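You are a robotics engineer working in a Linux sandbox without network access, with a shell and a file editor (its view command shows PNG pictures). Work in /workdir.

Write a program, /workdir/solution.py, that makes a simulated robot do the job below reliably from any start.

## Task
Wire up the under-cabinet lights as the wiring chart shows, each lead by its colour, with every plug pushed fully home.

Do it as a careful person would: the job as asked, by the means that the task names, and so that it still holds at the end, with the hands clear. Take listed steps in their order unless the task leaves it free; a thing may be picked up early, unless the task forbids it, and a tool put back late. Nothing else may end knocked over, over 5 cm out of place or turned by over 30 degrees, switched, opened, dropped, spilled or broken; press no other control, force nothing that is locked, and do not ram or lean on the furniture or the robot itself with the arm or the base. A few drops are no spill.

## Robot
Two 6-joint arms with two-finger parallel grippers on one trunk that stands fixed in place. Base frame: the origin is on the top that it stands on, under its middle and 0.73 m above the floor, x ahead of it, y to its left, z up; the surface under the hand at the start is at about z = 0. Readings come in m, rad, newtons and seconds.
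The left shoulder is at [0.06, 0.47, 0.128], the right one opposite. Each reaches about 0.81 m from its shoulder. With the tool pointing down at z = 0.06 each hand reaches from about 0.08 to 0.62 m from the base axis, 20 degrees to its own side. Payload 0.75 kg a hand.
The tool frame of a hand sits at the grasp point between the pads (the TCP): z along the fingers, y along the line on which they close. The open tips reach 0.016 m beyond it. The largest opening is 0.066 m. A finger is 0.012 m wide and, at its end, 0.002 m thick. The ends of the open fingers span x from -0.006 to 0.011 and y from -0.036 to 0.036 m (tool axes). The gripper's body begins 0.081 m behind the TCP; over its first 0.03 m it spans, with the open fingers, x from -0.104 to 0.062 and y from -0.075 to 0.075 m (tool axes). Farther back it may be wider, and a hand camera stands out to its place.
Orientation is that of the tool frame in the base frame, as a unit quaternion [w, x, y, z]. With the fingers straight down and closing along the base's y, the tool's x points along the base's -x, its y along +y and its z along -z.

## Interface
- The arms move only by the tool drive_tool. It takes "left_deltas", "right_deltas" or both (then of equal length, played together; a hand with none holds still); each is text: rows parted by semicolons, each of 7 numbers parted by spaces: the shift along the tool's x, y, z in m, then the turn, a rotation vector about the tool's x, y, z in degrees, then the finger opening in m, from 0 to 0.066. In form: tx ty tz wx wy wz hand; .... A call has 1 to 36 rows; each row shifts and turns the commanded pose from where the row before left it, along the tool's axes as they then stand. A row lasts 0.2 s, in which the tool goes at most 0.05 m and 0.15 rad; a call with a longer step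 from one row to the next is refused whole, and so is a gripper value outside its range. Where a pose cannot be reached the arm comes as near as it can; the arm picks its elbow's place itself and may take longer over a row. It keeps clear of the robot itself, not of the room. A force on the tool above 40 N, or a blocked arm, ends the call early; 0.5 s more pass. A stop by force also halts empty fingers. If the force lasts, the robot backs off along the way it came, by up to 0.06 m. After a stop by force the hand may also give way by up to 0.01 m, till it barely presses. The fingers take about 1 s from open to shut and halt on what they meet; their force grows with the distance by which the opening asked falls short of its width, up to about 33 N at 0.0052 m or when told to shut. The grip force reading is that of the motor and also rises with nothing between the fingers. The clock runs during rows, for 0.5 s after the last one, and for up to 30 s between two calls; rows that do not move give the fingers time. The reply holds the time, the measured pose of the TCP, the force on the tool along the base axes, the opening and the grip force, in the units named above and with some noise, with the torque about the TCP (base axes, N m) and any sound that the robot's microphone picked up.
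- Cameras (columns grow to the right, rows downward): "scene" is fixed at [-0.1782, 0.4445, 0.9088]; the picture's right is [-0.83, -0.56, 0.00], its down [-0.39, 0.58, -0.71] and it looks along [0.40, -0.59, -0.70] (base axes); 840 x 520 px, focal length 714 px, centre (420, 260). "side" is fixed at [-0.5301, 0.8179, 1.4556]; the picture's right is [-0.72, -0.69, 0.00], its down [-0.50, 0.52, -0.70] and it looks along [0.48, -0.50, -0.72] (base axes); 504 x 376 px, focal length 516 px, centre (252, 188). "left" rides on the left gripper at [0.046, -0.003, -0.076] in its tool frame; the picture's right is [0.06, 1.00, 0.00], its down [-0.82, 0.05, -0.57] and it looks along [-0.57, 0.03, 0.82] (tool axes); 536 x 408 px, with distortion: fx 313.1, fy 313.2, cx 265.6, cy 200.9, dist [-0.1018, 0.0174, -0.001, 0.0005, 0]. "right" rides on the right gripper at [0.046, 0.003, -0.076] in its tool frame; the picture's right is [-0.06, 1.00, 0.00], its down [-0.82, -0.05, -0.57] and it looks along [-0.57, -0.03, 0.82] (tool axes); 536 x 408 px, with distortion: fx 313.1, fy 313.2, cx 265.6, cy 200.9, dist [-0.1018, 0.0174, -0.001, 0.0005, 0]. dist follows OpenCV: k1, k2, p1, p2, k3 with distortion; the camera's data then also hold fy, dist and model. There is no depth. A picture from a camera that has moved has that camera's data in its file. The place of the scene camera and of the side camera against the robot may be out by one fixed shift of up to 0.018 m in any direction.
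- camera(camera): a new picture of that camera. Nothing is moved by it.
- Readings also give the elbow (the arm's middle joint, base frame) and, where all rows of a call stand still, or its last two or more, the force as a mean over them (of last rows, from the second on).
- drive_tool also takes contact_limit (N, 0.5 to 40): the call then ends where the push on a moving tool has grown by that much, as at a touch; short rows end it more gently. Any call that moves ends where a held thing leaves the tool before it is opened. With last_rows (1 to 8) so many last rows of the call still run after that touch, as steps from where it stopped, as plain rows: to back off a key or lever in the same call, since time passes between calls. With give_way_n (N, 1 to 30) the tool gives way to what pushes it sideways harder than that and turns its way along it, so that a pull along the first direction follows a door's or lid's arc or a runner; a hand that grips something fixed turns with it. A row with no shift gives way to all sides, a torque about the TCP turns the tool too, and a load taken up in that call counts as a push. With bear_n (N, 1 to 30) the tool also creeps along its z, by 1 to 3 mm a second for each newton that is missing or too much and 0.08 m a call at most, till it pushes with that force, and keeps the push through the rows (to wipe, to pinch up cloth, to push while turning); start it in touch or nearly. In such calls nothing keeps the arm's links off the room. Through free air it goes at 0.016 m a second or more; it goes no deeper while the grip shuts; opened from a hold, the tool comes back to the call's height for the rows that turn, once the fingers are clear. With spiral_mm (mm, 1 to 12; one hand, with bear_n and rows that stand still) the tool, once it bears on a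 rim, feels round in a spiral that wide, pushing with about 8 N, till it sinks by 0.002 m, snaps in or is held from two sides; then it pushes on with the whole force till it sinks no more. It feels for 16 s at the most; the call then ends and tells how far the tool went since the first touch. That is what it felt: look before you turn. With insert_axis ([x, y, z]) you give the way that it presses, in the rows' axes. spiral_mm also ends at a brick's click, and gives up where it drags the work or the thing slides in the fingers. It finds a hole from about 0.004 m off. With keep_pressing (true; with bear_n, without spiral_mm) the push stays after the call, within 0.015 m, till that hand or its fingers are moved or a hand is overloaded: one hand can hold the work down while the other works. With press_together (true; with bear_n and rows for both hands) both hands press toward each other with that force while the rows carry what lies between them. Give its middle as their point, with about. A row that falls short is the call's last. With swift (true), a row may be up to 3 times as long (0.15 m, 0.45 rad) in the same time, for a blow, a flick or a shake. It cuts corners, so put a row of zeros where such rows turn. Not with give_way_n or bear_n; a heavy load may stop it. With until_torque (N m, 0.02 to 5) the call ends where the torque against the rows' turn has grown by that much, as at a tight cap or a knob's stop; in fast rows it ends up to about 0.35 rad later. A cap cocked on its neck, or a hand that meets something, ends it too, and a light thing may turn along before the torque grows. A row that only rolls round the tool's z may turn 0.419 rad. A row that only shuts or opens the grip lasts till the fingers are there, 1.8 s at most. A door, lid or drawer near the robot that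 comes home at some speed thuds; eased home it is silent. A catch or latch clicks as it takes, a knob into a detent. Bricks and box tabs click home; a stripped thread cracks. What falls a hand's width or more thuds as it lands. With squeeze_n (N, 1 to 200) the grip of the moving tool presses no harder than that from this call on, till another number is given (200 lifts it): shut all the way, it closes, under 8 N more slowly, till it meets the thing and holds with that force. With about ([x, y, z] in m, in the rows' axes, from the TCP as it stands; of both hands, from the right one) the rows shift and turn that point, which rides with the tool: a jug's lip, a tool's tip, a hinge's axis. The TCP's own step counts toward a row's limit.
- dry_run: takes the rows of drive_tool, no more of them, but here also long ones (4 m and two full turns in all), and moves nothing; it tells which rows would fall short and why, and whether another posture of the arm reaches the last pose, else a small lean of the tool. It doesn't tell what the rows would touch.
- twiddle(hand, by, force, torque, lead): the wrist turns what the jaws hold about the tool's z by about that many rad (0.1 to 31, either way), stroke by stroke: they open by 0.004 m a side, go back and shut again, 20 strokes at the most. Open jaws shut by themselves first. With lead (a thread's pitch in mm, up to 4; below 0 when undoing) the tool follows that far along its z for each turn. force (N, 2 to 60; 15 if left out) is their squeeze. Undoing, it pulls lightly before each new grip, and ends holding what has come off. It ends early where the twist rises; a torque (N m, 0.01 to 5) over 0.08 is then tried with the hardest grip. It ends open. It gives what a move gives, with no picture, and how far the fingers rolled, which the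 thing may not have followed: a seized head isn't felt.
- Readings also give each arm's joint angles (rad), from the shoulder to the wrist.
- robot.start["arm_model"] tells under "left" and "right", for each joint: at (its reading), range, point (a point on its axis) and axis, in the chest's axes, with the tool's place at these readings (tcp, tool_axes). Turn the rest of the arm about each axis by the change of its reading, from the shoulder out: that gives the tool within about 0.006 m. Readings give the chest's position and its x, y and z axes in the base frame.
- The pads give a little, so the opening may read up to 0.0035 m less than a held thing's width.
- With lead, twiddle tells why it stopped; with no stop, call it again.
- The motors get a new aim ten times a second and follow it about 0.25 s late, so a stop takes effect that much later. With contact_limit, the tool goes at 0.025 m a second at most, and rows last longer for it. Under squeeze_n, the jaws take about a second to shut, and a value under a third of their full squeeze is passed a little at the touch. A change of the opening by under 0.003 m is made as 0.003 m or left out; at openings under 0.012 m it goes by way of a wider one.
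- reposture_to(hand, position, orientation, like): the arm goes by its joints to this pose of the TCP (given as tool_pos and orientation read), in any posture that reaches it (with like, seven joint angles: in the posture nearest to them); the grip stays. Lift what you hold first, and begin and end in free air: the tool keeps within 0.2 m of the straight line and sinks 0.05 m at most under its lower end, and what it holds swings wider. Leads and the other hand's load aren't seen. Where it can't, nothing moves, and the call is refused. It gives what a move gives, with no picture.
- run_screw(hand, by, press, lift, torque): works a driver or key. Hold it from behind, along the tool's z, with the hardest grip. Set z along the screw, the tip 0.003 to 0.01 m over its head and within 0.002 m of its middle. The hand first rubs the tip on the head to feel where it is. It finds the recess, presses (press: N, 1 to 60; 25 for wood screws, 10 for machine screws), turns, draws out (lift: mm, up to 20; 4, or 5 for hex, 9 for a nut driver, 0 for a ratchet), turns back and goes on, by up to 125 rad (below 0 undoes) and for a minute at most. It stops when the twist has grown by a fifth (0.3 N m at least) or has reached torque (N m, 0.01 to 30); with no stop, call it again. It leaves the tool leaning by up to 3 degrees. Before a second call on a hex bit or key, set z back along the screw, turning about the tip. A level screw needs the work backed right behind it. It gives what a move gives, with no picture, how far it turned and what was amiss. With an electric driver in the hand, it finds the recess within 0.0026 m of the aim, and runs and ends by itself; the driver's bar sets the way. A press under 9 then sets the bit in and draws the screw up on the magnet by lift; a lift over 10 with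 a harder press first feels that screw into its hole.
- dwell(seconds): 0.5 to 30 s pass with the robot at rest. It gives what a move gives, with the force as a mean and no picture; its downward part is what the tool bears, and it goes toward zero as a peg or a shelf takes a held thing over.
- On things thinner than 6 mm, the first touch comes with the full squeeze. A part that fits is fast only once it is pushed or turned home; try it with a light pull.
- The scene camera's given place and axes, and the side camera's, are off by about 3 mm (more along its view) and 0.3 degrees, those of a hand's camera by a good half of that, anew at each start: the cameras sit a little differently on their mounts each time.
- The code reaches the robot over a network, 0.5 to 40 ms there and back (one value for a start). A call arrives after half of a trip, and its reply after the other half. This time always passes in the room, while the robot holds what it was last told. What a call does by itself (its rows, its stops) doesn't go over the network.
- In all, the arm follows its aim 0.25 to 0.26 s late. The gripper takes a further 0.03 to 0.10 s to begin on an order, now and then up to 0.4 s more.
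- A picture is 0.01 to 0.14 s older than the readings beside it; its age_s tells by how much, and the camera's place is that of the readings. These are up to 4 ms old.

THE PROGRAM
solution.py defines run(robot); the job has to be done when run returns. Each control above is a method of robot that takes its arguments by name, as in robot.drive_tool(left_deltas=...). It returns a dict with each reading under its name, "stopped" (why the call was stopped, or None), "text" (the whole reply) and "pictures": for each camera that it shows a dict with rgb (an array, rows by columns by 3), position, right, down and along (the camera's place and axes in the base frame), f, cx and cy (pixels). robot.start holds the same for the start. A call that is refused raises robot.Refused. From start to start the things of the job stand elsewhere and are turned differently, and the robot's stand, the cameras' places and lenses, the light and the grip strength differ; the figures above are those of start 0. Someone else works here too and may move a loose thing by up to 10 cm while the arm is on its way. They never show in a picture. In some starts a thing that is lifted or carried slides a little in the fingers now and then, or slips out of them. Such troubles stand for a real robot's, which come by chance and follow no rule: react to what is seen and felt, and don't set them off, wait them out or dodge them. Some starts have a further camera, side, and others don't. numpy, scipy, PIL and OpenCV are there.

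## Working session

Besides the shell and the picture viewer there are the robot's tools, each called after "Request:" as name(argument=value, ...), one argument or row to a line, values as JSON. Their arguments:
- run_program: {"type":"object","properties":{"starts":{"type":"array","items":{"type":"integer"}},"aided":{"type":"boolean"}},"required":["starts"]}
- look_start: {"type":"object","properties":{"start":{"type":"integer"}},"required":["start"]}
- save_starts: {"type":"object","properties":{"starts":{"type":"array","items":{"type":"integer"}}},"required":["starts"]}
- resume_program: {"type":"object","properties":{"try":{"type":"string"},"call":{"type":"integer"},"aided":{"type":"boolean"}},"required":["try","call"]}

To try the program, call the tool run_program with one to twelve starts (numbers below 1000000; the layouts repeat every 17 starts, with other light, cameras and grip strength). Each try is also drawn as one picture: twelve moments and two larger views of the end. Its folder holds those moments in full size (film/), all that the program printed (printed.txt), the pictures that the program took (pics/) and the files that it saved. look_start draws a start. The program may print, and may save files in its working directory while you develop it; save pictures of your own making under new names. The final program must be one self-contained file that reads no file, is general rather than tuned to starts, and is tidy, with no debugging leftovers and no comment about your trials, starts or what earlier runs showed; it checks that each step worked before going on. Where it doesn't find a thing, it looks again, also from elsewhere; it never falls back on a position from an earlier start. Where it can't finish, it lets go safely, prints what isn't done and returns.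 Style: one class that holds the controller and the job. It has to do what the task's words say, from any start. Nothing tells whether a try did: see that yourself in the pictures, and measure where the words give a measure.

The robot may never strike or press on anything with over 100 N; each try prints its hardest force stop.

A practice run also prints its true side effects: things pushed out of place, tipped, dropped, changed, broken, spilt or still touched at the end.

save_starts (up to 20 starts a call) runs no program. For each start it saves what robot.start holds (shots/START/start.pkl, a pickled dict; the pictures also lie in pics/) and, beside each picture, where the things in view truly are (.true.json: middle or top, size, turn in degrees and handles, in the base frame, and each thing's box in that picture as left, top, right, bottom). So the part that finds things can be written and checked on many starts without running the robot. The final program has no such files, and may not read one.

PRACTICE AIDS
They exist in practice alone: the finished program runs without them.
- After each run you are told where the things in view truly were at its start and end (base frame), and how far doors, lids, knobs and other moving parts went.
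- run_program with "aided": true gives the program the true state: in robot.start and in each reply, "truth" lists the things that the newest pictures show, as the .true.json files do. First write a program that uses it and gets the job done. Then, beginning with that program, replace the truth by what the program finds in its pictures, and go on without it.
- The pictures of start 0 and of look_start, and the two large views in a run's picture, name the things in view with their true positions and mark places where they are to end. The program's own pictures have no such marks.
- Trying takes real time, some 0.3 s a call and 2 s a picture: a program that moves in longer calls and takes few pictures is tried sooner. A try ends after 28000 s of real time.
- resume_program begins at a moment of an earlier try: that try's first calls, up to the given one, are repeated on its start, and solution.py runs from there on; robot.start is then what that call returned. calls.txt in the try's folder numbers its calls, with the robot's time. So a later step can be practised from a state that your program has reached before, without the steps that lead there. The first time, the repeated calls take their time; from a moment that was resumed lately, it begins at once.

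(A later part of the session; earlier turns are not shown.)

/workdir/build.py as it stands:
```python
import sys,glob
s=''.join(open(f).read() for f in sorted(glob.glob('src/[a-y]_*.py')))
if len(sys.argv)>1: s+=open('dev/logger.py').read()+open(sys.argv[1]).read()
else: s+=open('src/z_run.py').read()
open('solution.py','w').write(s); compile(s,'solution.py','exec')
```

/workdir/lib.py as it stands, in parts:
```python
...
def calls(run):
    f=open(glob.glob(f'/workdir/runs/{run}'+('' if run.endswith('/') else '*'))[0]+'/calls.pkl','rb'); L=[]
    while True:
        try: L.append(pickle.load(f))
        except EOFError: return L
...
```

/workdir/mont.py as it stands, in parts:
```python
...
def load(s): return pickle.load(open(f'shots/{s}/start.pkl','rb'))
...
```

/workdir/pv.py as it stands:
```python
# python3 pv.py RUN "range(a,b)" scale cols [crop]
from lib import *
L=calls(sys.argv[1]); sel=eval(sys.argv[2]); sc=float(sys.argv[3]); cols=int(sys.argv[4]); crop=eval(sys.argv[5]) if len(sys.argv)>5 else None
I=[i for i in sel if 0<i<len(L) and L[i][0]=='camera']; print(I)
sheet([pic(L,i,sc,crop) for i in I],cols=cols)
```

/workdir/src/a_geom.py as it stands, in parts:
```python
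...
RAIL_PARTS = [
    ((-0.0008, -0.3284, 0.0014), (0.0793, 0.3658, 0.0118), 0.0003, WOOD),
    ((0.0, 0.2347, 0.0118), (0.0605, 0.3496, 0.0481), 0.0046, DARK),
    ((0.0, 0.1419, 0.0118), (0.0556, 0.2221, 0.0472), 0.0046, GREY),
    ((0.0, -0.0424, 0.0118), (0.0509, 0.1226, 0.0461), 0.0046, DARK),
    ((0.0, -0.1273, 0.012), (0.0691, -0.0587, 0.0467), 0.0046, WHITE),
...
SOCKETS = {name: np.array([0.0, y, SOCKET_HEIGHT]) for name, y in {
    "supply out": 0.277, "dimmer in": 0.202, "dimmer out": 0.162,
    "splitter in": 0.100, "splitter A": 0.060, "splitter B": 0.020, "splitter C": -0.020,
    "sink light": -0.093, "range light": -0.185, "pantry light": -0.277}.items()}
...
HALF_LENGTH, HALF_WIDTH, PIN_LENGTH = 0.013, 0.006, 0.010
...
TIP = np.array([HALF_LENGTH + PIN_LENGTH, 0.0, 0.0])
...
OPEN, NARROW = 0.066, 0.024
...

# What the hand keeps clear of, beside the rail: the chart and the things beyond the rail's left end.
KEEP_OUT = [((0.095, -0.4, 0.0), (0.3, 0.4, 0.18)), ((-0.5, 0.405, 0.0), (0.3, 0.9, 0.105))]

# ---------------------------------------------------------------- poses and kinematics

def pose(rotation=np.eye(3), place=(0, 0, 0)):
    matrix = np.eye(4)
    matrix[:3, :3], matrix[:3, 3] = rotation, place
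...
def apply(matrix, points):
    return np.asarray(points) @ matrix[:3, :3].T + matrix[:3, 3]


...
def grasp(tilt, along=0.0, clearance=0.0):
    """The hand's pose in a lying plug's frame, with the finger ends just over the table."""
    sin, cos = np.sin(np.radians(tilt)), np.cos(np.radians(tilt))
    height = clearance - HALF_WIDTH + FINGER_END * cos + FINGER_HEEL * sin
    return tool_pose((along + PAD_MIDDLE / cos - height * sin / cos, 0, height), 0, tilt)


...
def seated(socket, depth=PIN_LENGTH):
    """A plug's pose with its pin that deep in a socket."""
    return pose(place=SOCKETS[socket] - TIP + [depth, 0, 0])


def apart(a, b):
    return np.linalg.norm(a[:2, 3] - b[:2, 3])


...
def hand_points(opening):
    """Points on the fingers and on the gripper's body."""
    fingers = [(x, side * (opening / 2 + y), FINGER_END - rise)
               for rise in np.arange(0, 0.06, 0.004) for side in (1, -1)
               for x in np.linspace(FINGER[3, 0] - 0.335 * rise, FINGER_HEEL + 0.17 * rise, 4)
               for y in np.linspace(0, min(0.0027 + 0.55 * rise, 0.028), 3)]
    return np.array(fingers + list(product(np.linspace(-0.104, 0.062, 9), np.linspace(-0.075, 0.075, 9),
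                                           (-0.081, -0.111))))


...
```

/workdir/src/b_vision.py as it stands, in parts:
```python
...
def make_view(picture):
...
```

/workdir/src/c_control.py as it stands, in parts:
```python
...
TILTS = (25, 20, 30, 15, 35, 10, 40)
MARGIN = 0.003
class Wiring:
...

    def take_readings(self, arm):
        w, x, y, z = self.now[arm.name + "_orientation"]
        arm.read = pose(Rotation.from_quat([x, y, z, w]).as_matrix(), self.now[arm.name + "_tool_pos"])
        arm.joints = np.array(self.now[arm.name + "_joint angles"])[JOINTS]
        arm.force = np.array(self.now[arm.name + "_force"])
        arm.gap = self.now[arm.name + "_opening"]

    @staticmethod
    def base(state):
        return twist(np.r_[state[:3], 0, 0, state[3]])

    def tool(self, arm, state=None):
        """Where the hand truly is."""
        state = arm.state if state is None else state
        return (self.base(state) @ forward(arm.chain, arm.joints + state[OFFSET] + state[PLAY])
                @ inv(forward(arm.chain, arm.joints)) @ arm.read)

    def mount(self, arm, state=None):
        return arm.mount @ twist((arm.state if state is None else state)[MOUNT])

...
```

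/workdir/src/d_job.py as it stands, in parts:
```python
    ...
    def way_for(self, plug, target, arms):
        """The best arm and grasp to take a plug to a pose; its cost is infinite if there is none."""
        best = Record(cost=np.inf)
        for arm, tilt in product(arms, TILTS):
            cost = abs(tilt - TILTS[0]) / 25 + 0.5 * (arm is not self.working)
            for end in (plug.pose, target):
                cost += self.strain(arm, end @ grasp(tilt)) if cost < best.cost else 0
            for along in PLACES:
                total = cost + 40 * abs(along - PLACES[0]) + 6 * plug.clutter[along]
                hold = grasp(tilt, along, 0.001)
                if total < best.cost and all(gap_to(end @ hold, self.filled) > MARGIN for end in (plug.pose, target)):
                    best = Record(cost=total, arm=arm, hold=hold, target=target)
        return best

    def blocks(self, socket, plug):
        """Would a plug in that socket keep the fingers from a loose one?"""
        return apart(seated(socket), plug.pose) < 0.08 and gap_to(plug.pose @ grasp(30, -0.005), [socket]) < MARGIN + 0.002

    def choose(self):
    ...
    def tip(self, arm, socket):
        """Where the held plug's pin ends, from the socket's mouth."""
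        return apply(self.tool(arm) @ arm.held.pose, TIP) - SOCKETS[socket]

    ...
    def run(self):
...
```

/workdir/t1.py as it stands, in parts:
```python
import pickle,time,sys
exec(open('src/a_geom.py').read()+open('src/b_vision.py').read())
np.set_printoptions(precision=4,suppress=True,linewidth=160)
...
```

View /workdir/v/s.png

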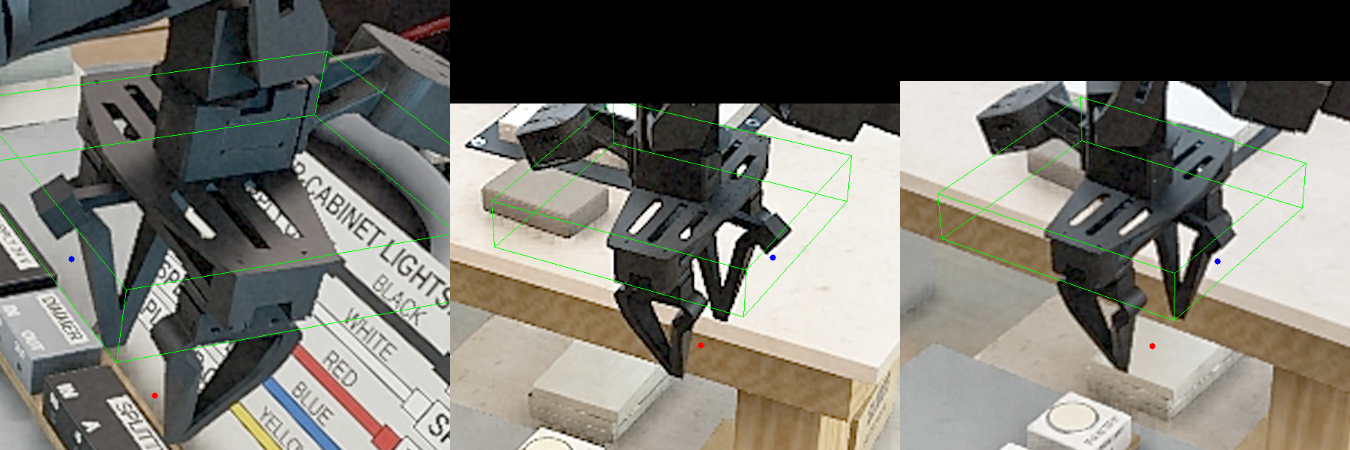

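```bash
cd /workdir && python3 - <<'EOF'
p='src/a_geom.py'; s=open(p).read()
a=s.index('# What the hand keeps clear of'); b=s.index('\n\n\n# ------',a)
s=s[:a]+'''# What the hand keeps clear of: the chart, and (in the base frame) the plumbing parts on the left.
CHART_BOX = ((0.095, -0.4, 0.0), (0.3, 0.4, 0.18))
PLUMBING = np.array([((0.22, 0.208, 0.0), (0.37, 0.9, 0.105)), ((0.22, 0.215, 0.0), (0.7, 0.9, 0.06)),
                     ((0.22, 0.3, 0.0), (0.7, 0.9, 0.105))])'''+s[b:]
a=s.index('    return np.array(fingers + list(product')
s=s[:a]+'''    bar = product(np.linspace(-0.03, 0.03, 4), np.linspace(-0.075, 0.075, 11), (-0.081, -0.111))
    spine = product(np.linspace(-0.11, 0.065, 11), (-0.025, 0, 0.025), (-0.081, -0.111))
    camera = product((0.035, 0.065), (-0.02, 0.02), (-0.068,))
    return np.array([*fingers, *bar, *spine, *camera])


HAND = hand_points(NARROW)


def plug_box(socket):
    return SOCKETS[socket] + [(-0.036, -HALF_WIDTH, -HALF_WIDTH), (0, HALF_WIDTH, HALF_WIDTH)]


def gap_to(tool, boxes):
    """How near the hand comes to the boxes."""
    low, high = np.moveaxis(np.array(boxes), 1, 0)
    points = apply(tool, HAND)[:, None]
    return np.maximum(low - points, points - high).max(2).min()
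'''
open(p,'w').write(s)
p='src/d_job.py'; s=open(p).read()
s=s.replace('''        best = Record(cost=np.inf)
        for arm, tilt in product(arms, TILTS):
''','''        boxes = [CHART_BOX, *(part[:2] for part in RAIL_PARTS), *map(plug_box, self.filled),
                 *(PLUMBING + self.working.state[:3])]
        best = Record(cost=np.inf)
        for arm, tilt in product(arms, TILTS):
''').replace("gap_to(end @ hold, self.filled)","gap_to(end @ hold, boxes)")
s=s.replace('''    def blocks(self, socket, plug):
        """Would a plug in that socket keep the fingers from a loose one?"""
        return apart(seated(socket), plug.pose) < 0.08 and gap_to(plug.pose @ grasp(30, -0.005), [socket]) < MARGIN + 0.002
''','''    @staticmethod
    def blocks(socket, plug):
        """Would a plug in that socket keep the fingers from a loose one?"""
        return gap_to(plug.pose @ grasp(25, -0.005), [plug_box(socket)]) < MARGIN + 0.002
''')
open(p,'w').write(s)
EOF
python3 build.py dev/full.py && python3 t13.py
```

```text
0 472,-245 0.77 0.71 bluR25 bluR20 blaR25 blaL25 yelR25 yelR20 redR20 redR20 whiR25 whiL25* whiR25 1s
1 457,-240 0.71 0.73 redR15 redR15 yelR25 yelR20 bluR25 bluR25 whiR25 blaR20 blaR25 whiL25* whiR25 1s
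2 473,-235 0.74 0.71 yelR25 yelR20 bluR25 bluR25 blaR25 blaR35 redR20 redR15 whiR25 whiR25 1s
3 450,-195 0.75 0.74 blaR25 bluR20 bluR20 yelR15 yelR15 redR15 redR15 whiL20 whiL25* blaL25 whiR25 1s
4 461,-240 0.72 0.60 bluR25 bluR25 whiR25 whiR25 blaR25 blaR30 redR20 redR25 yelR20 yelR15 1s
5 465,-240 0.69 0.70 bluR25 bluR25 yelR20 yelR20 redR15 redR15 blaR25 blaL25 whiR25 whiL25* whiR30 1s
6 465,-195 0.77 0.63 bluR25 bluR25 blaR25 blaL25 yelR25 yelR20 whiR25 whiR30 redR20 redR25 1s
7 469,-240 0.73 0.67 yelR25 yelR20 whiR25 whiR25 redR20 redR15 bluR25 bluR25 blaR25 blaR30 1s
8 469,-245 0.70 0.59 yelR25 yelR20 bluR25 bluR25 blaR25 blaR30 redR20 redR25 whiR35 whiL25* whiR25 1s
9 476,-240 0.72 0.48 blaR25 blaR30 redR20 redR25 yelR20 yelR20 bluR20 bluR20 whiR25 whiR25 1s
10 461,-245 0.76 0.65 redR20 redR25 whiR25 whiR25 yelR25 yelR20 bluR25 bluR25 blaR25 blaR30 1s
11 480,-255 0.67 0.67 blaR25 blaR30 yelR25 yelR20 bluR25 bluR25 redR20 redR25 whiR25 whiR25 1s
12 469,-240 0.76 0.68 blaR25 blaL25 bluR20 bluR20 redR15 redR25 yelR15 yelR15 whiR25 whiR30 1s
13 450,-260 0.66 0.69 yelR25 blaR25 redR20 whiR30 bluR25 bluR25* redR25 whiR25 blaR25 yelR20 bluR20 1s
14 457,-235 0.70 0.65 whiR25 whiR25 bluR25 bluR25 yelR20 yelR20 redR15 redR20 blaR25 blaL25 1s
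15 484,-255 0.69 0.60 bluR25 bluR25 blaR25 blaR30 redR20 redR25 yelR15 yelR15 whiR25 whiR25 1s
16 461,-190 0.65 0.48 bluR25 bluR25 yelR25 whiR25 whiR25 blaR25 blaL40 redR15 redR15 yelR20 1s
```

Request:
run_program(
  starts=[0],
  aided=true,
)

```text
start 0: the program ran to its end; ended at 1345 s after 1003 calls; force stops 6, the hardest at 49 N; side effects: none; picture: runs/006_start0/film.png
truly, at the start (base frame, m): black lead middle [0.325, -0.023, 0.003]; black plug middle [0.41, -0.026, 0.006], turned -127.0 degrees; black plug middle [0.379, -0.068, 0.006], turned -127.0 degrees; white lead middle [0.236, 0.062, 0.003]; white plug middle [0.317, 0.058, 0.006], turned -112.0 degrees; white plug middle [0.298, 0.01, 0.006], turned -112.0 degrees; red lead middle [0.261, -0.553, 0.002]; red plug middle [0.355, -0.49, 0.006], turned -69.0 degrees; red plug middle [0.373, -0.538, 0.006], turned -69.0 degrees; blue lead middle [0.3, -0.232, 0.002]; blue plug middle [0.4, -0.191, 0.006], turned -74.0 degrees; blue plug middle [0.414, -0.241, 0.006], turned -74.0 degrees; yellow lead middle [0.209, -0.288, 0.002]; yellow plug middle [0.321, -0.278, 0.006], turned -98.0 degrees; yellow plug middle [0.314, -0.33, 0.006], turned -98.0 degrees; hot water header middle [0.409, 0.527, 0.026], turned -90.0 degrees
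truly, at the end (base frame, m): black lead middle [0.37, -0.035, 0.013]; black plug middle [0.437, -0.017, 0.006], turned -122.0 degrees; black plug middle [0.441, -0.03, 0.026], turned -89.0 degrees; white lead middle [0.362, -0.101, 0.021]; white plug middle [0.441, -0.07, 0.027], turned -90.0 degrees; white plug middle [0.435, -0.133, 0.027], turned -87.0 degrees; red lead middle [0.347, -0.298, 0.016]; red plug middle [0.437, -0.173, 0.027], turned -87.0 degrees; red plug middle [0.437, -0.418, 0.027], turned -88.0 degrees; blue lead middle [0.333, -0.264, 0.012]; blue plug middle [0.438, -0.212, 0.026], turned -89.0 degrees; blue plug middle [0.441, -0.325, 0.026], turned -90.0 degrees; yellow lead middle [0.366, -0.376, 0.022]; yellow plug middle [0.441, -0.252, 0.026], turned -89.0 degrees; yellow plug middle [0.435, -0.508, 0.028], turned -93.0 degrees; hot water header middle [0.409, 0.527, 0.026], turned -90.0 degrees
Trying again: the plug did not go home in 'splitter B'
Trying again: the plug did not go home in 'pantry light'
Trying again: the plug is not in the fingers
Trying again: the plug did not go home in 'splitter in'
Trying again: the plug did not go home in 'splitter A'
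Trying again: the plug did not go home in 'range light'
Trying again: the black plug cannot be reached
Trying again: the black plug cannot be reached
Trying again: the black plug cannot be reached
Trying again: the black plug cannot be reached
Trying again: the black plug cannot be reached
Trying again: the black plug cannot be reached
Trying again: the black plug cannot be reached
Trying again: the black plug cannot be reached
Trying again: the black plug cannot be reached
Trying again: the black plug cannot be reached
Trying again: the black plug cannot be reached
Trying again: the black plug cannot be reached
Trying again: the black plug cannot be reached
Trying again: the black plug cannot be reached
```

```bash
cd /workdir; sed -n 1,135p runs/006_start0/log.txt | cut -c1-170 | grep -v "stops so far"
```

```text
1   move r  to [-80.0 -100.0 220.0] err [0.3 1.6 2.6] F [0.2 0.1 3.5] gap 0.0659
2   look r 1 sh 0.75 sup 170 sur 2.9 so 0
3   move r  to [-80.0 140.0 220.0] err [0.2 -2.1 0.4] F [-5.1 -8.6 -4.2] gap 0.0659
4   look r 1 sh 0.86 sup 387 sur 5.0 so 7
5   move r  to [-70.0 30.0 110.0] err [-1.2 -0.8 -6.9] F [ 4.4  6.8 -0.1] gap 0.0659
6   look r 1 sh 0.78 sup 271 sur 3.7 so 6
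7   move r  to [-190.0 30.0 180.0] err [0.6 -0.3 2.2] F [-3.  -2.4 -4.4] gap 0.0659
8   look r 1 sh 0.82 sup 289 sur 2.8 so 6
9   move r  to [-190.0 185.0 180.0] err [0.7 0.4 0.4] F [-6.6 -9.7 -3.8] gap 0.0659
10   look r 1 sh 0.82 sup 262 sur 1.8 so 5
11   move r  to [-205.0 295.9 173.9] err [-0.7 0.5 -1.3] F [ -5.1 -12.2  -3.1] gap 0.0659
12   look r 1 sh 0.82 sup 145 sur 1.2 so 2
13   move r  to [-190.0 -125.0 180.0] err [-0.0 -0.9 -3.1] F [5.7 1.7 0.5] gap 0.0659
14   look r 1 sh 0.83 sup 241 sur 0.9 so 4
15   move r  to [-190.0 -280.0 180.0] err [-4.4 1.6 -1.9] F [-2.2  0.9 -3.3] gap 0.0659
16   look r 1 sh 0.77 sup 135 sur 1.6 so 2
17   move r  to [-110.0 -350.0 180.0] err [-7.6 17.8 2.3] F [-29.5  22.8  11.6] gap 0.0632
18   look r 1 sh 0.71 sup 68 sur 1.0 so 1
19   move r  to [-110.0 -195.0 180.0] err [9.0 -5.4 -1.4] F [-2.2 -0.5 -1.2] gap 0.0659
20   look r 1 sh 0.90 sup 142 sur 0.4 so 2
20 SURVEY bla(-45,206,-36)0.87 bla(-76,165,-36)0.87 blu(-54,41,15)0.88 blu(-39,-9,15)0.87 red(-80,-306,21)0.87 red(-99,-258,21)0.86 whi(-136,290,-21)0.80 whi(-156,243,-21
20 CHOOSE blue (-54,41,15) splitter B
20 PLAN blue (-54,41,15) right direct tilt 25 [-4.0 0.0 13.1] cost 0.1 [0. 0. 0. 0. 0.]
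21   move r  to [-60.0 41.0 110.0] err [6.1 5.0 -3.8] F [-7.4 -5.  -1.9] gap 0.0659
22   look r 1 sh 0.67 sup 160 sur 0.4 so 4
22 PLAN blue (-54,41,15) right direct tilt 25 [-4.0 0.0 13.1] cost 0.1 [0. 0. 0. 0. 0.]
23   move r  to [-74.2 35.6 55.3] err [4.6 0.1 6.7] F [0.9 1.6 3.7] gap 0.0399
24   look r 1 sh 0.89 sup 107 sur 1.3 so 2
24   lying (-53,42,16) [1.3 0.4 -0.8] [-0.2 -1.5 0.7] sh 1.00 sup 144
25   move r  to [-63.2 38.8 33.6] err [10.0 -13.0 -0.4] F [-4.7 -4.4  2. ] gap 0.0239
26   look r 1 sh 0.75 sup 77 sur 0.6 so 2
26   lying (-53,42,16) [-0.0 0.1 -0.8] [0.7 -0.9 0.0] sh 1.00 sup 110
27   move r  to [-63.2 38.9 33.6] err [0.8 0.5 0.3] F [-5.1 -6.   0.1] gap 0.0239
28   look r 1 sh 0.73 sup 49 sur 0.5 so 1
28   lying (-53,41,16) [-0.1 -0.3 -0.5] [0.1 -1.8 0.1] sh 1.00 sup 144
29   move r  to [-56.8 40.4 19.1] err [-1.1 -0.2 0.5] F [-7.  -5.2  3.4] gap 0.0239
31   move r  to [-73.4 36.5 56.3] err [-0.0 -0.7 -5.3] F [ 6.   5.6 -3.8] gap 0.0107
32   look r 1 sh 0.73 sup 44 sur 0.4 so 1 held [0.4 -0.1 0.2] [-0.1 0.5 0.1] sh 1.00 sup 137
33   move r  to [-59.2 20.1 69.4] err [-0.4 0.6 5.8] F [-3.4 -3.7 -1.6] gap 0.0107
34   move r  to [-47.2 20.1 40.4] err [0.8 -0.6 1.6] F [-4.4 -4.1  1.7] gap 0.0107
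35   look r 1 sh 0.85 sup 42 sur 0.6 so 1 held [0.4 -0.1 0.1] [-0.1 -0.1 0.3] sh 0.90 sup 124 tip [-19.7 -0.7 1.1]
36   move r  to [-36.1 20.1 40.6] err [-1.5 1.3 -1.6] F [-5.7 -5.   0. ] gap 0.0107
37   look r 1 sh 0.84 sup 42 sur 0.3 so 1 held [0.3 -0.1 0.2] [-0.1 -0.3 0.3] sh 0.90 sup 124 tip [-10.9 1.6 -1.9]
38   move r  to [-30.0 20.1 40.5] err [-1.2 -0.7 -0.0] F [-5.6 -3.8  1.1] gap 0.0107
39   look r 1 sh 0.73 sup 57 sur 0.7 so 1 held [0.2 -0.1 0.3] [-0.1 -0.5 0.3] sh 0.93 sup 127 tip [-4.4 -0.7 0.3]
40   move r  to [-20.8 20.1 40.4] err [-1.6 0.2 0.2] F [-11.1  -7.8   4.2] gap 0.0107
41   look r 1 sh 0.68 sup 57 sur 0.5 so 1 held [0.1 -0.1 0.4] [-0.1 -0.2 0.2] sh 0.90 sup 124 tip [4.3 0.4 -0.3]
42   push  tip [4.7 0.3 -0.2] cmd [8.6 -5.2 5.1] F [-6.1  0.3  3.2] gap 0.0107
43   push  tip [5.0 0.2 0.0] cmd [14.7 -10.9 6.8] F [-13.1  -3.2  -3.6] gap 0.0107
44   push  tip [5.5 0.1 0.1] cmd [20.5 -16.9 8.6] F [-12.3   1.   -2.7] gap 0.0107
45   push  tip [6.6 0.3 -0.1] cmd [25.7 -23.4 10.8] F [-17.    0.6  -3.4] gap 0.0107
46   push  tip [7.3 0.5 0.1] cmd [31.9 -29.9 12.5] F [-18.8   1.4  -4.1] gap 0.0107
47   push  tip [7.5 0.5 0.0] cmd [37.8 -36.7 14.5] F [-26.7  -0.5  -5.9] gap 0.0107
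48   push  tip [7.8 0.2 -0.0] cmd [43.3 -43.2 16.5] F [-26.3   4.2  -4.7] gap 0.0107
49   push stopped in row 1 (right hand): the arm was blocked; the commanded pose is now the measured one tip [8.3 0.5 -0.2] cmd [0.0 0.0 0.0] F [-0.7 -0.9 -2.9] gap 0.010
49 PUSHED splitter B False
51   move r  to [-35.6 19.3 81.9] err [1.3 0.6 1.2] F [ 6.4  5.  -3.6] gap 0.0237
52   look r 1 sh 0.77 sup 184 sur 0.8 so 4
52 DEPTH splitter B 7.5 sh 1.00 sup 144
52 TROUBLE in insert the plug did not go home in 'splitter B'
53   move r  to [-190.0 30.0 180.0] err [-0.2 0.5 1.0] F [ 1.6  0.8 -5.5] gap 0.0659
54   look r 1 sh 0.84 sup 255 sur 0.5 so 5
55   move r  to [-190.0 185.0 180.0] err [0.2 -1.3 1.8] F [-5.8 -9.4 -3.5] gap 0.0659
56   look r 1 sh 0.83 sup 265 sur 0.6 so 5
57   move r  to [-205.4 296.0 173.9] err [-1.2 1.4 -0.7] F [-2.8 -8.1 -1.9] gap 0.0659
58   look r 1 sh 0.84 sup 143 sur 0.5 so 2
59   move r  to [-190.0 -125.0 180.0] err [-0.3 -1.1 1.4] F [6.4 2.5 1.6] gap 0.0659
60   look r 1 sh 0.86 sup 244 sur 0.2 so 4
61   move r  to [-190.0 -280.0 180.0] err [-4.6 0.7 -2.2] F [-0.6  0.  -0.1] gap 0.0659
62   look r 1 sh 0.80 sup 136 sur 0.7 so 2
62 SURVEY bla(-77,165,-36)0.87 bla(-45,206,-36)0.85 blu(-39,-9,15)0.84 red(-82,-307,21)0.86 red(-100,-258,21)0.85 whi(-136,290,-21)0.80 whi(-155,243,-18)0.76 yel(-140,-98
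62 CHOOSE blue (-39,-9,15) sink light
62 PLAN blue (-39,-9,15) right direct tilt 20 [-2.8 0.0 12.9] cost 0.2 [0. 0. 0. 0. 0.]
63   move r  to [-60.0 -9.0 110.0] err [0.4 5.2 0.3] F [-7.4 -4.3 -2. ] gap 0.0659
64   look r 1 sh 0.80 sup 112 sur 0.3 so 2
64 PLAN blue (-40,-9,18) right direct tilt 20 [-2.8 0.0 12.9] cost 0.2 [0. 0. 0. 0. 0.]
65   move r  to [-55.6 -14.1 56.5] err [2.9 2.2 3.6] F [ 0.9 -0.1  4.1] gap 0.0399
66   look r 1 sh 0.89 sup 96 sur 0.6 so 2
66   lying (-39,-9,16) [1.1 -0.1 -0.5] [-0.6 -1.4 -1.6] sh 1.00 sup 148
67   move r  to [-46.9 -11.1 34.0] err [1.6 -0.9 1.0] F [-5.4 -2.5  1.2] gap 0.0239
68   look r 1 sh 0.86 sup 52 sur 0.8 so 1
68   lying (-39,-9,16) [0.0 0.1 -0.6] [-0.2 -2.2 -0.1] sh 1.00 sup 144
69   move r  to [-41.6 -9.4 18.9] err [-0.8 0.2 0.2] F [-5.2 -2.   2.8] gap 0.0239
71   move r  to [-69.3 -8.3 23.3] err [1.9 -1.5 -4.0] F [6.4 4.  0.1] gap 0.0107
72   move r  to [-80.5 -13.4 56.9] err [-2.5 -1.0 -8.2] F [ 4.2  3.4 -3.4] gap 0.0107
73   look r 1 sh 0.93 sup 13 sur 0.1 so 0 held [1.2 -0.1 -0.2] [-0.1 -0.2 0.3] sh 1.00 sup 134
74   move r  to [-57.6 -92.9 69.1] err [0.4 1.6 1.6] F [ 6.   4.  -2.8] gap 0.0107
75   move r  to [-45.6 -92.9 40.1] err [-2.6 -0.2 -2.1] F [-1.  -1.1  3.2] gap 0.0107
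76   look r 1 sh 1.00 sup 33 sur 0.4 so 1 held [1.2 -0.1 -0.2] [-0.2 -0.2 0.3] sh 0.93 sup 129 tip [-23.2 -0.7 -2.7]
77   move r  to [-34.7 -92.9 40.1] err [0.8 0.2 1.5] F [-5.8 -3.  -0.5] gap 0.0107
78   look r 1 sh 0.79 sup 37 sur 0.3 so 1 held [1.1 -0.1 -0.2] [-0.2 -0.0 0.3] sh 0.90 sup 128 tip [-8.3 0.6 1.7]
79   move r  to [-28.6 -92.9 40.1] err [-1.1 -0.5 -0.5] F [-6.1 -2.1  0.1] gap 0.0107
80   look r 1 sh 0.69 sup 41 sur 0.5 so 1 held [1.1 -0.1 -0.2] [-0.1 -0.2 0.3] sh 0.93 sup 130 tip [-4.4 -0.6 -0.4]
81   move r  to [-19.6 -92.9 40.2] err [-1.7 0.0 -0.1] F [-11.   -4.1   3.3] gap 0.0107
82   look r 1 sh 0.66 sup 22 sur 0.2 so 0 held [1.0 -0.1 0.1] [-0.2 -0.9 0.3] sh 0.90 sup 127 tip [3.7 0.2 0.2]
83   push  tip [4.2 -0.0 0.3] cmd [6.3 -2.9 3.0] F [-4.4 -0.1  0.3] gap 0.0107
84   push  tip [4.3 -0.1 0.5] cmd [10.2 -6.0 4.9] F [-11.8  -0.5  -4.3] gap 0.0107
85   push  tip [4.5 -0.2 0.5] cmd [13.7 -9.2 6.8] F [-11.5   0.   -5.8] gap 0.0107
86   push  tip [5.0 0.1 0.5] cmd [16.8 -12.6 8.9] F [-13.3   2.5  -5.8] gap 0.0107
87   push  tip [6.0 -0.0 0.4] cmd [19.8 -16.1 11.2] F [-15.7   2.6  -7.3] gap 0.0107
88   push  tip [7.0 0.1 0.4] cmd [23.3 -19.7 13.3] F [-23.3   0.9  -8.2] gap 0.0107
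89   push  tip [7.6 -0.1 0.5] cmd [26.9 -23.0 15.2] F [-26.6   2.2  -9. ] gap 0.0107
90   push  tip [8.4 0.2 0.8] cmd [30.1 -26.9 17.1] F [-26.8   2.   -8.2] gap 0.0107
91   push  tip [9.2 0.1 0.6] cmd [33.3 -30.6 19.4] F [-28.9   5.1  -8.8] gap 0.0107
92   push  tip [10.4 0.1 0.7] cmd [36.1 -34.4 21.5] F [-34.7   3.1 -10.9] gap 0.0107
```

```bash
cd /workdir && grep -E "push |PUSHED|DEPTH|snap" runs/006_start0/log.txt | sed -n '20,130p' | sed 's/stopped in row . (right hand)://; s/; the commanded pose is now the measured one//; s/gap 0.01.*//; s/(the readings are from after the stop)//' | cut -c1-120; python3 pv.py 006 "[16,18,20]" 0.8 3
```

```text
   call 92 drive_tool {} None ['heard: snap', 'stops so far: 1']
92   push  tip [10.4 0.1 0.7] cmd [36.1 -34.4 21.5] F [-34.7   3.1 -10.9] 
93   push  tip [10.4 0.4 0.5] cmd [2.2 -0.5 1.2] F [ 1.   1.1 -0.8] 
93 PUSHED sink light True
96 DEPTH sink light 10.0 sh 1.00 sup 148
126   push  tip [5.5 0.3 -0.8] cmd [14.7 -7.9 8.9] F [-5.4 -1.8 -3.9] 
127   push  tip [7.0 0.1 -1.1] cmd [28.8 -19.3 10.9] F [-8.   2.4 -4. ] 
128   push  tip [8.7 0.1 -0.8] cmd [42.5 -31.4 12.4] F [-8.8  6.  -4. ] 
   call 129 drive_tool {} None ['heard: snap', 'stops so far: 1']
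129   push  tip [11.7 0.0 -0.4] cmd [54.6 -43.8 13.8] F [-12.8   4.4  -7.7] 
130   push  tip [12.1 0.3 -0.6] cmd [0.0 2.6 7.8] F [-3.1 -5.1 -5.1] 
130 PUSHED dimmer in True
133 DEPTH dimmer in 16.5 sh 0.62 sup 43
183   push  tip [5.1 -0.6 0.8] cmd [7.8 -4.0 3.6] F [-9.2 -3.3 -0.3] 
184   push  tip [5.3 -0.6 0.9] cmd [13.0 -9.0 5.4] F [-9.4  0.4 -0.3] 
185   push  tip [5.9 -0.5 0.7] cmd [17.4 -14.0 7.3] F [-13.6   0.7  -3. ] 
186   push  tip [6.3 -0.6 1.0] cmd [22.5 -18.9 9.3] F [-16.3   1.   -3.4] 
187   push  tip [7.2 -0.8 0.8] cmd [26.7 -24.0 11.4] F [-18.1   1.7  -4.5] 
188   push  tip [8.7 -0.7 1.2] cmd [30.7 -29.4 13.1] F [-22.2   1.2  -6. ] 
   call 189 drive_tool {} None ['heard: snap', 'stops so far: 1']
189   push  tip [10.2 -0.9 0.9] cmd [35.3 -34.9 15.3] F [-30.2   1.6  -6.7] 
190   push  tip [10.1 -0.7 0.9] cmd [2.3 0.5 1.8] F [-3.  -1.  -0.7] 
190 PUSHED splitter C True
193 DEPTH splitter C 10.3 sh 1.00 sup 144
249   push  tip [4.5 0.4 0.4] cmd [5.5 -2.0 4.0] F [-6.2 -0.8 -1.2] 
250   push  tip [4.6 0.5 0.6] cmd [8.4 -1.3 5.9] F [-7.3 -0.9 -0.8] 
251   push  tip [4.6 0.5 0.6] cmd [11.1 -0.6 8.0] F [-11.8  -0.4  -5.7] 
252   push  tip [4.5 0.5 0.6] cmd [13.7 0.2 10.3] F [-14.8  -0.4  -6.6] 
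253   push  tip [4.4 0.6 0.6] cmd [16.3 0.8 12.5] F [-16.2  -0.4  -8.6] 
254   push  tip [4.4 0.7 0.5] cmd [18.7 1.5 14.8] F [-22.3  -0.6  -6.5] 
255   push  tip [4.4 0.8 0.6] cmd [21.1 2.4 16.9] F [-21.8  -1.3  -8.3] 
256   push  tip [4.5 0.7 0.7] cmd [23.7 3.1 19.1] F [-25.6   0.  -11.4] 
257   push  tip [4.6 0.7 1.0] cmd [26.2 4.0 21.1] F [-27.4  -0.6 -10.1] 
258   push  tip [4.7 0.7 1.3] cmd [28.4 5.0 23.0] F [-32.5  -1.   -6.8] 
259   push  tip [5.3 0.7 2.0] cmd [30.6 5.8 24.7] F [-35.3  -1.4  -8.5] 
260   push  tip [5.7 0.7 2.2] cmd [33.2 6.6 26.8] F [-38.1  -2.3  -5.2] 
261   push  tip [5.6 0.3 2.2] cmd [2.2 -2.6 1.9] F [1.9 0.2 0.1] 
261 PUSHED pantry light False
264 DEPTH pantry light 5.4 sh 1.00 sup 148
358   push  tip [2.8 -0.1 0.8] cmd [9.0 -3.8 11.3] F [-1.   4.3 -3.5] 
359   push  tip [2.9 -0.2 1.0] cmd [18.1 -11.8 12.9] F [-7.5  0.2 -6.5] 
360   push  tip [3.5 -0.3 0.8] cmd [26.5 -20.2 14.9] F [-10.4   1.2  -7.4] 
361   push  tip [4.0 -0.6 0.9] cmd [35.3 -28.8 16.6] F [-14.4   2.2  -7.4] 
362   push  tip [4.7 -0.8 1.3] cmd [43.6 -37.5 18.1] F [-19.2   2.  -10.6] 
363   push  the arm was blocked tip [4.9 -0.6 1.2] cmd [0.0 0.0 0.0] F [-1.6 -4.  -4.9] 
363 PUSHED splitter in False
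366 DEPTH splitter in 4.9 sh 1.00 sup 144
428   push  tip [4.0 -0.1 0.6] cmd [12.6 -8.6 4.6] F [-4.5  1.   2. ] 
429   push  tip [4.9 -0.2 0.8] cmd [24.6 -18.7 6.1] F [-10.4  -2.4  -1.8] 
430   push  tip [6.1 -0.4 0.7] cmd [36.1 -29.4 7.9] F [-11.9   1.1  -2.8] 
431   push  tip [8.9 -0.4 1.1] cmd [46.0 -40.3 9.3] F [-15.6   0.4  -6.4] 
   call 432 drive_tool {} None ['heard: snap', 'stops so far: 7, the hardest at 49 N']
432   push  tip [10.6 -0.2 0.9] cmd [58.1 -52.6 11.4] F [-24.   -2.5  -4.7] 
433   push  the arm was blocked tip [10.3 0.1 0.6] cmd [0.0 0.0 0.0] F [1.7 3.  2.7] 
433 PUSHED dimmer out True
436 DEPTH dimmer out 9.8 sh 1.00 sup 144
508   push  tip [3.6 -0.1 0.3] cmd [8.8 -6.7 3.3] F [-5.7 -0.8 -4.8] 
509   push  tip [4.0 0.0 0.5] cmd [16.6 -14.2 4.8] F [-8.5 -0.2 -2.8] 
510   push  tip [4.3 -0.0 0.5] cmd [24.2 -22.0 6.5] F [-11.6   0.6  -4.6] 
511   push  tip [4.7 -0.3 0.5] cmd [31.5 -29.6 8.3] F [-16.2   0.2  -8.7] 
512   push  tip [5.6 -0.3 0.5] cmd [38.2 -37.9 10.1] F [-21.4   0.4  -9.4] 
513   push  tip [6.2 -0.2 0.8] cmd [45.4 -46.3 11.5] F [-21.5   2.9  -7. ] 
514   push  the arm was blocked tip [6.4 0.1 0.7] cmd [0.0 0.0 0.0] F [-2.9 -2.1 -1.4] 
514 PUSHED splitter A False
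517 DEPTH splitter A 6.3 sh 1.00 sup 148
567   push  tip [5.3 -0.2 -0.5] cmd [5.0 -1.2 2.3] F [-7.8 -1.3 -0.5] 
568   push  tip [5.3 -0.2 -0.3] cmd [7.8 -2.3 4.2] F [-7.4  0.1 -2.7] 
569   push  tip [5.7 -0.1 -0.0] cmd [10.1 -3.3 6.1] F [-12.1   0.   -3.9] 
570   push  tip [6.2 -0.2 0.1] cmd [12.8 -4.5 8.3] F [-15.4  -1.3  -5.1] 
571   push  tip [6.9 -0.4 0.3] cmd [15.2 -5.3 10.2] F [-20.1   0.2  -4.9] 
572   push  tip [7.3 -0.4 0.4] cmd [18.0 -6.4 12.3] F [-22.4  -0.9  -6.4] 
573   push  tip [7.3 -0.4 0.4] cmd [20.9 -7.6 14.4] F [-25.4   0.1  -6.4] 
574   push  tip [7.4 -0.2 0.4] cmd [23.6 -9.0 16.6] F [-28.4   0.5  -6.4] 
575   push  tip [7.6 -0.4 0.7] cmd [26.0 -10.0 18.8] F [-28.7   1.5  -5.1] 
576   push  tip [7.7 -0.4 0.8] cmd [28.6 -11.1 20.8] F [-34.7   2.2  -8. ] 
577   push  tip [8.2 -0.5 1.1] cmd [30.8 -12.5 22.9] F [-38.8   1.1  -7.9] 
578   push  the force on the tool passed its limit at 40 N  tip [8.3 -0.7 1.0] cmd [0.0 0.0 0.0] F [2.8 0.  1. ] 
578 PUSHED range light False
581 DEPTH range light 6.8 sh 0.85 sup 121
[16, 18, 20]
```

View /workdir/v/s.png

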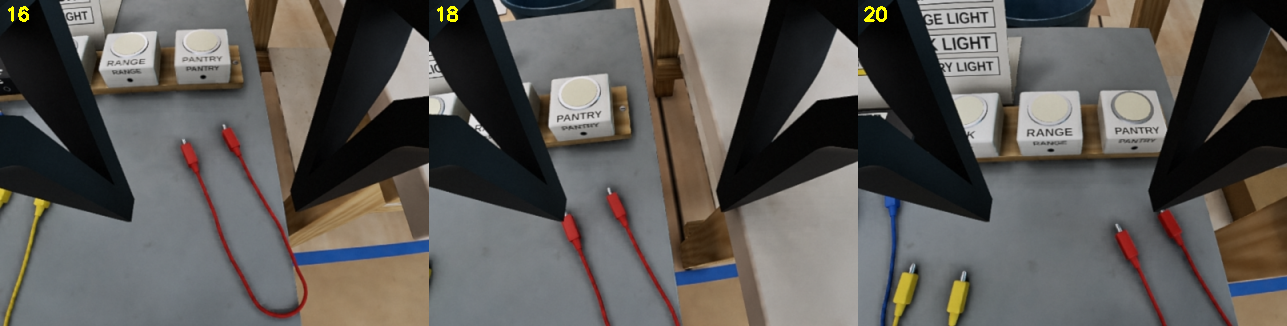

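```bash
cd /workdir && cat > t15.py <<'EOF'
from lib import *
L=calls(sys.argv[1])
for i in eval(sys.argv[2]):
    n,k,o=L[i]
    if n!='drive_tool': continue
    a='right' if 'right_deltas' in k else 'left'
    w,x,y,z=o[a+'_orientation']; R=Rotation.from_quat([x,y,z,w]).as_matrix()@np.diag([-1,1,-1])
    print(i,'F',o[a+'_force'],'T',o[a+'_wrist_torque'],'ypr',Rotation.from_matrix(R).as_euler('ZYX',degrees=True).round(1),'snap' if 'snap' in o['text'] else '')
EOF
python3 t15.py 006 "[81,83,85,87,89,91,92,93,247,249,251,253,255,257,259,260,261,428,429,430,431,432,567,569,571,573,575,577]"; python3 t15.py 004 "range(50,61)"
```

```text
81 F [-11.0, -4.1, 3.3] T [0.1, -0.3, 0.01] ypr [ -3.8 -17.    2.6] 
83 F [-4.4, -0.1, 0.3] T [-0.07, 0.19, -0.06] ypr [ -3.8 -17.    2.6] 
85 F [-11.5, 0.0, -5.8] T [0.12, 0.16, -0.01] ypr [ -3.1 -16.7   2.4] 
87 F [-15.7, 2.6, -7.3] T [0.03, 0.47, 0.08] ypr [ -2.2 -16.8   2.2] 
89 F [-26.6, 2.2, -9.0] T [0.17, 0.04, 0.14] ypr [ -1.2 -16.7   1.8] 
91 F [-28.9, 5.1, -8.8] T [0.32, 0.52, -0.04] ypr [ -0.6 -16.5   1.6] 
92 F [-34.7, 3.1, -10.9] T [0.24, 0.05, 0.14] ypr [  0.  -16.4   1.3] snap
93 F [1.0, 1.1, -0.8] T [-0.02, 0.22, -0.07] ypr [ -0.3 -16.3   1.3] 
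247 F [-14.2, 1.8, 6.5] T [0.03, -0.3, -0.02] ypr [ -3.3 -18.3   2.5] 
249 F [-6.2, -0.8, -1.2] T [-0.14, -0.16, -0.04] ypr [ -3.2 -18.5   2.6] 
251 F [-11.8, -0.4, -5.7] T [-0.03, -0.05, -0.09] ypr [ -3.2 -18.5   2.8] 
253 F [-16.2, -0.4, -8.6] T [-0.11, 0.11, -0.08] ypr [ -3.4 -18.2   3.2] 
255 F [-21.8, -1.3, -8.3] T [-0.11, 0.25, -0.11] ypr [ -3.5 -17.9   3.7] 
257 F [-27.4, -0.6, -10.1] T [-0.12, 0.23, -0.11] ypr [ -3.7 -17.6   3.9] 
259 F [-35.3, -1.4, -8.5] T [-0.13, 0.35, -0.11] ypr [ -4.1 -17.5   4.5] 
260 F [-38.1, -2.3, -5.2] T [-0.04, 0.6, -0.06] ypr [ -4.3 -17.2   4.7] 
261 F [1.9, 0.2, 0.1] T [-0.09, 0.04, -0.04] ypr [ -4.5 -17.2   5. ] 
428 F [-4.5, 1.0, 2.0] T [-0.14, 0.15, -0.08] ypr [ -3. -19.   2.] 
429 F [-10.4, -2.4, -1.8] T [0.09, 0.23, 0.02] ypr [ -3.  -18.9   2.3] 
430 F [-11.9, 1.1, -2.8] T [-0.18, 0.3, 0.07] ypr [ -3.  -18.9   2.3] 
431 F [-15.6, 0.4, -6.4] T [-0.04, 0.37, 0.12] ypr [ -2.5 -19.1   2.2] 
432 F [-24.0, -2.5, -4.7] T [0.18, -0.04, 0.2] ypr [ -2.5 -19.3   2.5] snap
567 F [-7.8, -1.3, -0.5] T [0.12, -0.2, -0.02] ypr [ -3.  -17.5   2.3] 
569 F [-12.1, 0.0, -3.9] T [0.13, 0.24, -0.01] ypr [ -2.6 -17.4   2. ] 
571 F [-20.1, 0.2, -4.9] T [0.19, 0.02, -0.03] ypr [ -2.1 -17.5   1.4] 
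573 F [-25.4, 0.1, -6.4] T [0.16, 0.09, 0.04] ypr [ -1.6 -17.2   0.9] 
575 F [-28.7, 1.5, -5.1] T [0.26, 0.35, -0.07] ypr [ -1.2 -17.    0.3] 
577 F [-38.8, 1.1, -7.9] T [0.33, 0.16, 0.02] ypr [ -1.1 -16.7  -0.2] 
50 F [7.3, 3.3, -2.1] T [-0.12, 0.25, -0.07] ypr [ -3.2 -22.2   2.2] 
52 F [-1.5, 0.9, -1.4] T [-0.22, 0.18, -0.06] ypr [ -3.2 -22.2   2.2] 
53 F [-5.6, -1.3, -0.2] T [-0.1, 0.06, -0.02] ypr [ -3.3 -22.4   2.4] 
54 F [-7.8, -2.5, 0.4] T [0.06, -0.19, 0.11] ypr [ -3.3 -22.5   2.7] 
55 F [-9.2, -3.6, -1.6] T [0.12, -0.14, 0.08] ypr [ -3.2 -22.1   2.5] 
56 F [-11.5, -5.2, 0.5] T [0.11, -0.14, 0.09] ypr [ -3.2 -21.7   2.5] 
57 F [-17.4, -4.8, 3.9] T [0.05, -0.19, 0.02] ypr [ -3.3 -21.6   2.4] 
58 F [-22.6, -6.5, 7.8] T [0.08, -0.2, -0.01] ypr [ -3.4 -21.3   2.4] 
59 F [-20.3, -5.4, 6.4] T [-0.05, -0.06, -0.06] ypr [ -3.2 -21.3   2.4] 
60 F [-24.8, -7.7, 8.9] T [0.05, -0.3, 0.01] ypr [ -3.2 -21.3   2.2] snap
```

```bash
cd /workdir && cat >> lib.py <<'EOF'
def views(run):
    f=open(glob.glob(f'/workdir/runs/{run}'+('' if run.endswith('/') else '*'))[0]+'/views.pkl','rb'); V={}
    while True:
        try: n,v=pickle.load(f); V[n]=v
        except EOFError: return V
def full_view(L,V,i):
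    v=make_view(L[i][2]['pictures'][V[i].arm]); v.pose=V[i].pose; return v
EOF
cat > t16.py <<'EOF'
from lib import *
L=calls(sys.argv[1]); V=views(sys.argv[1]); last=None
for i,v in V.items():
    if v.held and v.sock:
        P=v.tool@v.held.pose; tip=apply(P,TIP)-SOCKETS[v.sock]
        if tip[0]<-.006: continue
        T=[t for t in L[i][2]['truth'] if t['name']==v.held.colour+' plug']
        if not T: continue
        t=max(T,key=lambda t:t['centre'][2]-np.linalg.norm(apply(v.base,t['centre'])-P[:3,3]))
        if last is None: print(t)
        last=t
        print(i,v.sock,'tip',(tip*1e3).round(1),'ypr',Rotation.from_matrix(P[:3,:3]).as_euler('ZYX',degrees=True).round(1),'| true',t['centre'],t['yaw']+90,t.get('tilt'),t.get('foot_top_z'))
EOF
python3 t16.py 006
```

```text
{'name': 'blue plug', 'centre': [0.426, -0.213, 0.027], 'size': [0.012, 0.012, 0.046], 'yaw': -90.0, 'tilt': 88, 'foot_top_z': [0.02, 0.034]}
39 splitter B tip [-4.4 -0.7  0.3] ypr [-0.  -0.1 -0.1] | true [0.426, -0.213, 0.027] 0.0 88 [0.02, 0.034]
41 splitter B tip [ 4.3  0.4 -0.3] ypr [-0.2  0.2  0.1] | true [0.434, -0.212, 0.027] 0.0 88 [0.02, 0.034]
80 sink light tip [-4.4 -0.6 -0.4] ypr [-0.1 -0.2  0.1] | true [0.426, -0.326, 0.026] 0.0 88 [0.019, 0.033]
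82 sink light tip [3.7 0.2 0.2] ypr [-0.3 -0.1 -0.2] | true [0.434, -0.325, 0.027] 0.0 89 [0.02, 0.033]
123 dimmer in tip [-4.6 -0.9 -0. ] ypr [-0.1 -0.1 -0.1] | true [0.425, -0.031, 0.027] 0.0 89 [0.021, 0.033]
125 dimmer in tip [ 4.2  0.6 -1.1] ypr [ 0.5  0.  -0.1] | true [0.433, -0.03, 0.026] 0.0 89 [0.02, 0.033]
180 splitter C tip [-4.1 -0.2 -0. ] ypr [-0.1  0.1 -0.1] | true [0.427, -0.252, 0.026] 0.0 87 [0.019, 0.033]
182 splitter C tip [ 4.6 -0.5  0.7] ypr [-0.8 -0.1 -0.2] | true [0.436, -0.252, 0.027] -1.0 88 [0.02, 0.034]
240 pantry light tip [-2.6  2.9 -1. ] ypr [-0.5 -0.1  0.7] | true [0.427, -0.506, 0.026] -1.0 88 [0.019, 0.033]
242 pantry light tip [-3.5 -2.  -0.2] ypr [-0.2  0.2  0. ] | true [0.427, -0.511, 0.027] -1.0 88 [0.02, 0.034]
244 pantry light tip [-5.4 -1.  -1.9] ypr [-0.2  0.3  0.1] | true [0.425, -0.51, 0.025] -1.0 87 [0.018, 0.032]
246 pantry light tip [-3.7 -0.2  0.1] ypr [-0.  -0.1 -0. ] | true [0.427, -0.509, 0.027] 0.0 88 [0.02, 0.034]
248 pantry light tip [4.2 0.6 0.1] ypr [-0.1  1.6  0.2] | true [0.435, -0.509, 0.028] 0.0 85 [0.02, 0.036]
355 splitter in tip [-3.3 -0.  -0.6] ypr [ 0.4  0.4 -0.1] | true [0.428, -0.132, 0.026] 0.0 88 [0.019, 0.033]
357 splitter in tip [ 2.7 -0.1  0.5] ypr [-0.2  0.  -0. ] | true [0.433, -0.132, 0.027] 0.0 88 [0.02, 0.033]
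415 dimmer out tip [-3.5  1.5  0.5] ypr [ 0.4 -0.1 -0. ] | true [0.427, -0.069, 0.027] 0.0 88 [0.02, 0.034]
417 dimmer out tip [-2.7  0.5  0.3] ypr [-0.3 -0.3  0.4] | true [0.428, -0.069, 0.026] 0.0 88 [0.019, 0.033]
419 dimmer out tip [1.9 0.1 0.5] ypr [-0.1 -0.8 -0.2] | true [0.433, -0.07, 0.026] 0.0 90 [0.02, 0.032]
425 dimmer out tip [-4.  -0.1 -0.5] ypr [ 0.  -0.3 -0.3] | true [0.427, -0.07, 0.026] 0.0 89 [0.019, 0.032]
427 dimmer out tip [3.1 0.1 0.4] ypr [-0.5  0.1  0.1] | true [0.434, -0.07, 0.027] -1.0 88 [0.02, 0.033]
485 splitter A tip [-5.4 -2.7  1. ] ypr [ 1.  -1.3 -1. ] | true [0.425, -0.175, 0.027] 1.0 89 [0.021, 0.034]
487 splitter A tip [-3.6  1.4  0.8] ypr [ 0.2  0.1 -0.1] | true [0.427, -0.171, 0.027] 0.0 87 [0.02, 0.035]
489 splitter A tip [-3.7 -2.4 -1.8] ypr [-1.4  0.3 -0.1] | true [0.427, -0.174, 0.025] -2.0 87 [0.018, 0.032]
491 splitter A tip [-3.   1.6  2.6] ypr [ 0.2 -0.1  0.6] | true [0.427, -0.17, 0.029] 0.0 88 [0.022, 0.036]
493 splitter A tip [-2.6  1.3  2.3] ypr [-0.2 -0.5  0.2] | true [0.428, -0.171, 0.029] 0.0 88 [0.022, 0.036]
495 splitter A tip [-2.7  1.3  2. ] ypr [-0.1 -0.4  0.1] | true [0.427, -0.171, 0.029] 0.0 88 [0.022, 0.036]
497 splitter A tip [-5.1 -1.  -2.2] ypr [-0.   0.3 -0.1] | true [0.425, -0.173, 0.025] 0.0 87 [0.017, 0.032]
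499 splitter A tip [ 1.3  0.  -3.6] ypr [ 0.2  0.6 -0.6] | true [0.432, -0.172, 0.023] 0.0 87 [0.016, 0.031]
505 splitter A tip [-1.9 -0.8  0.1] ypr [-0.1  0.3  0.1] | true [0.429, -0.173, 0.027] 0.0 87 [0.02, 0.034]
507 splitter A tip [3.1 0.1 0.2] ypr [-0.1 -0.  -0.2] | true [0.433, -0.172, 0.027] 0.0 88 [0.02, 0.034]
564 range light tip [-4.2 -0.9 -0. ] ypr [-0.4 -0.1  0. ] | true [0.426, -0.418, 0.027] -1.0 88 [0.02, 0.034]
566 range light tip [ 5.1  0.2 -0.2] ypr [-0.1  0.2 -0.2] | true [0.434, -0.417, 0.027] 0.0 88 [0.02, 0.034]
```

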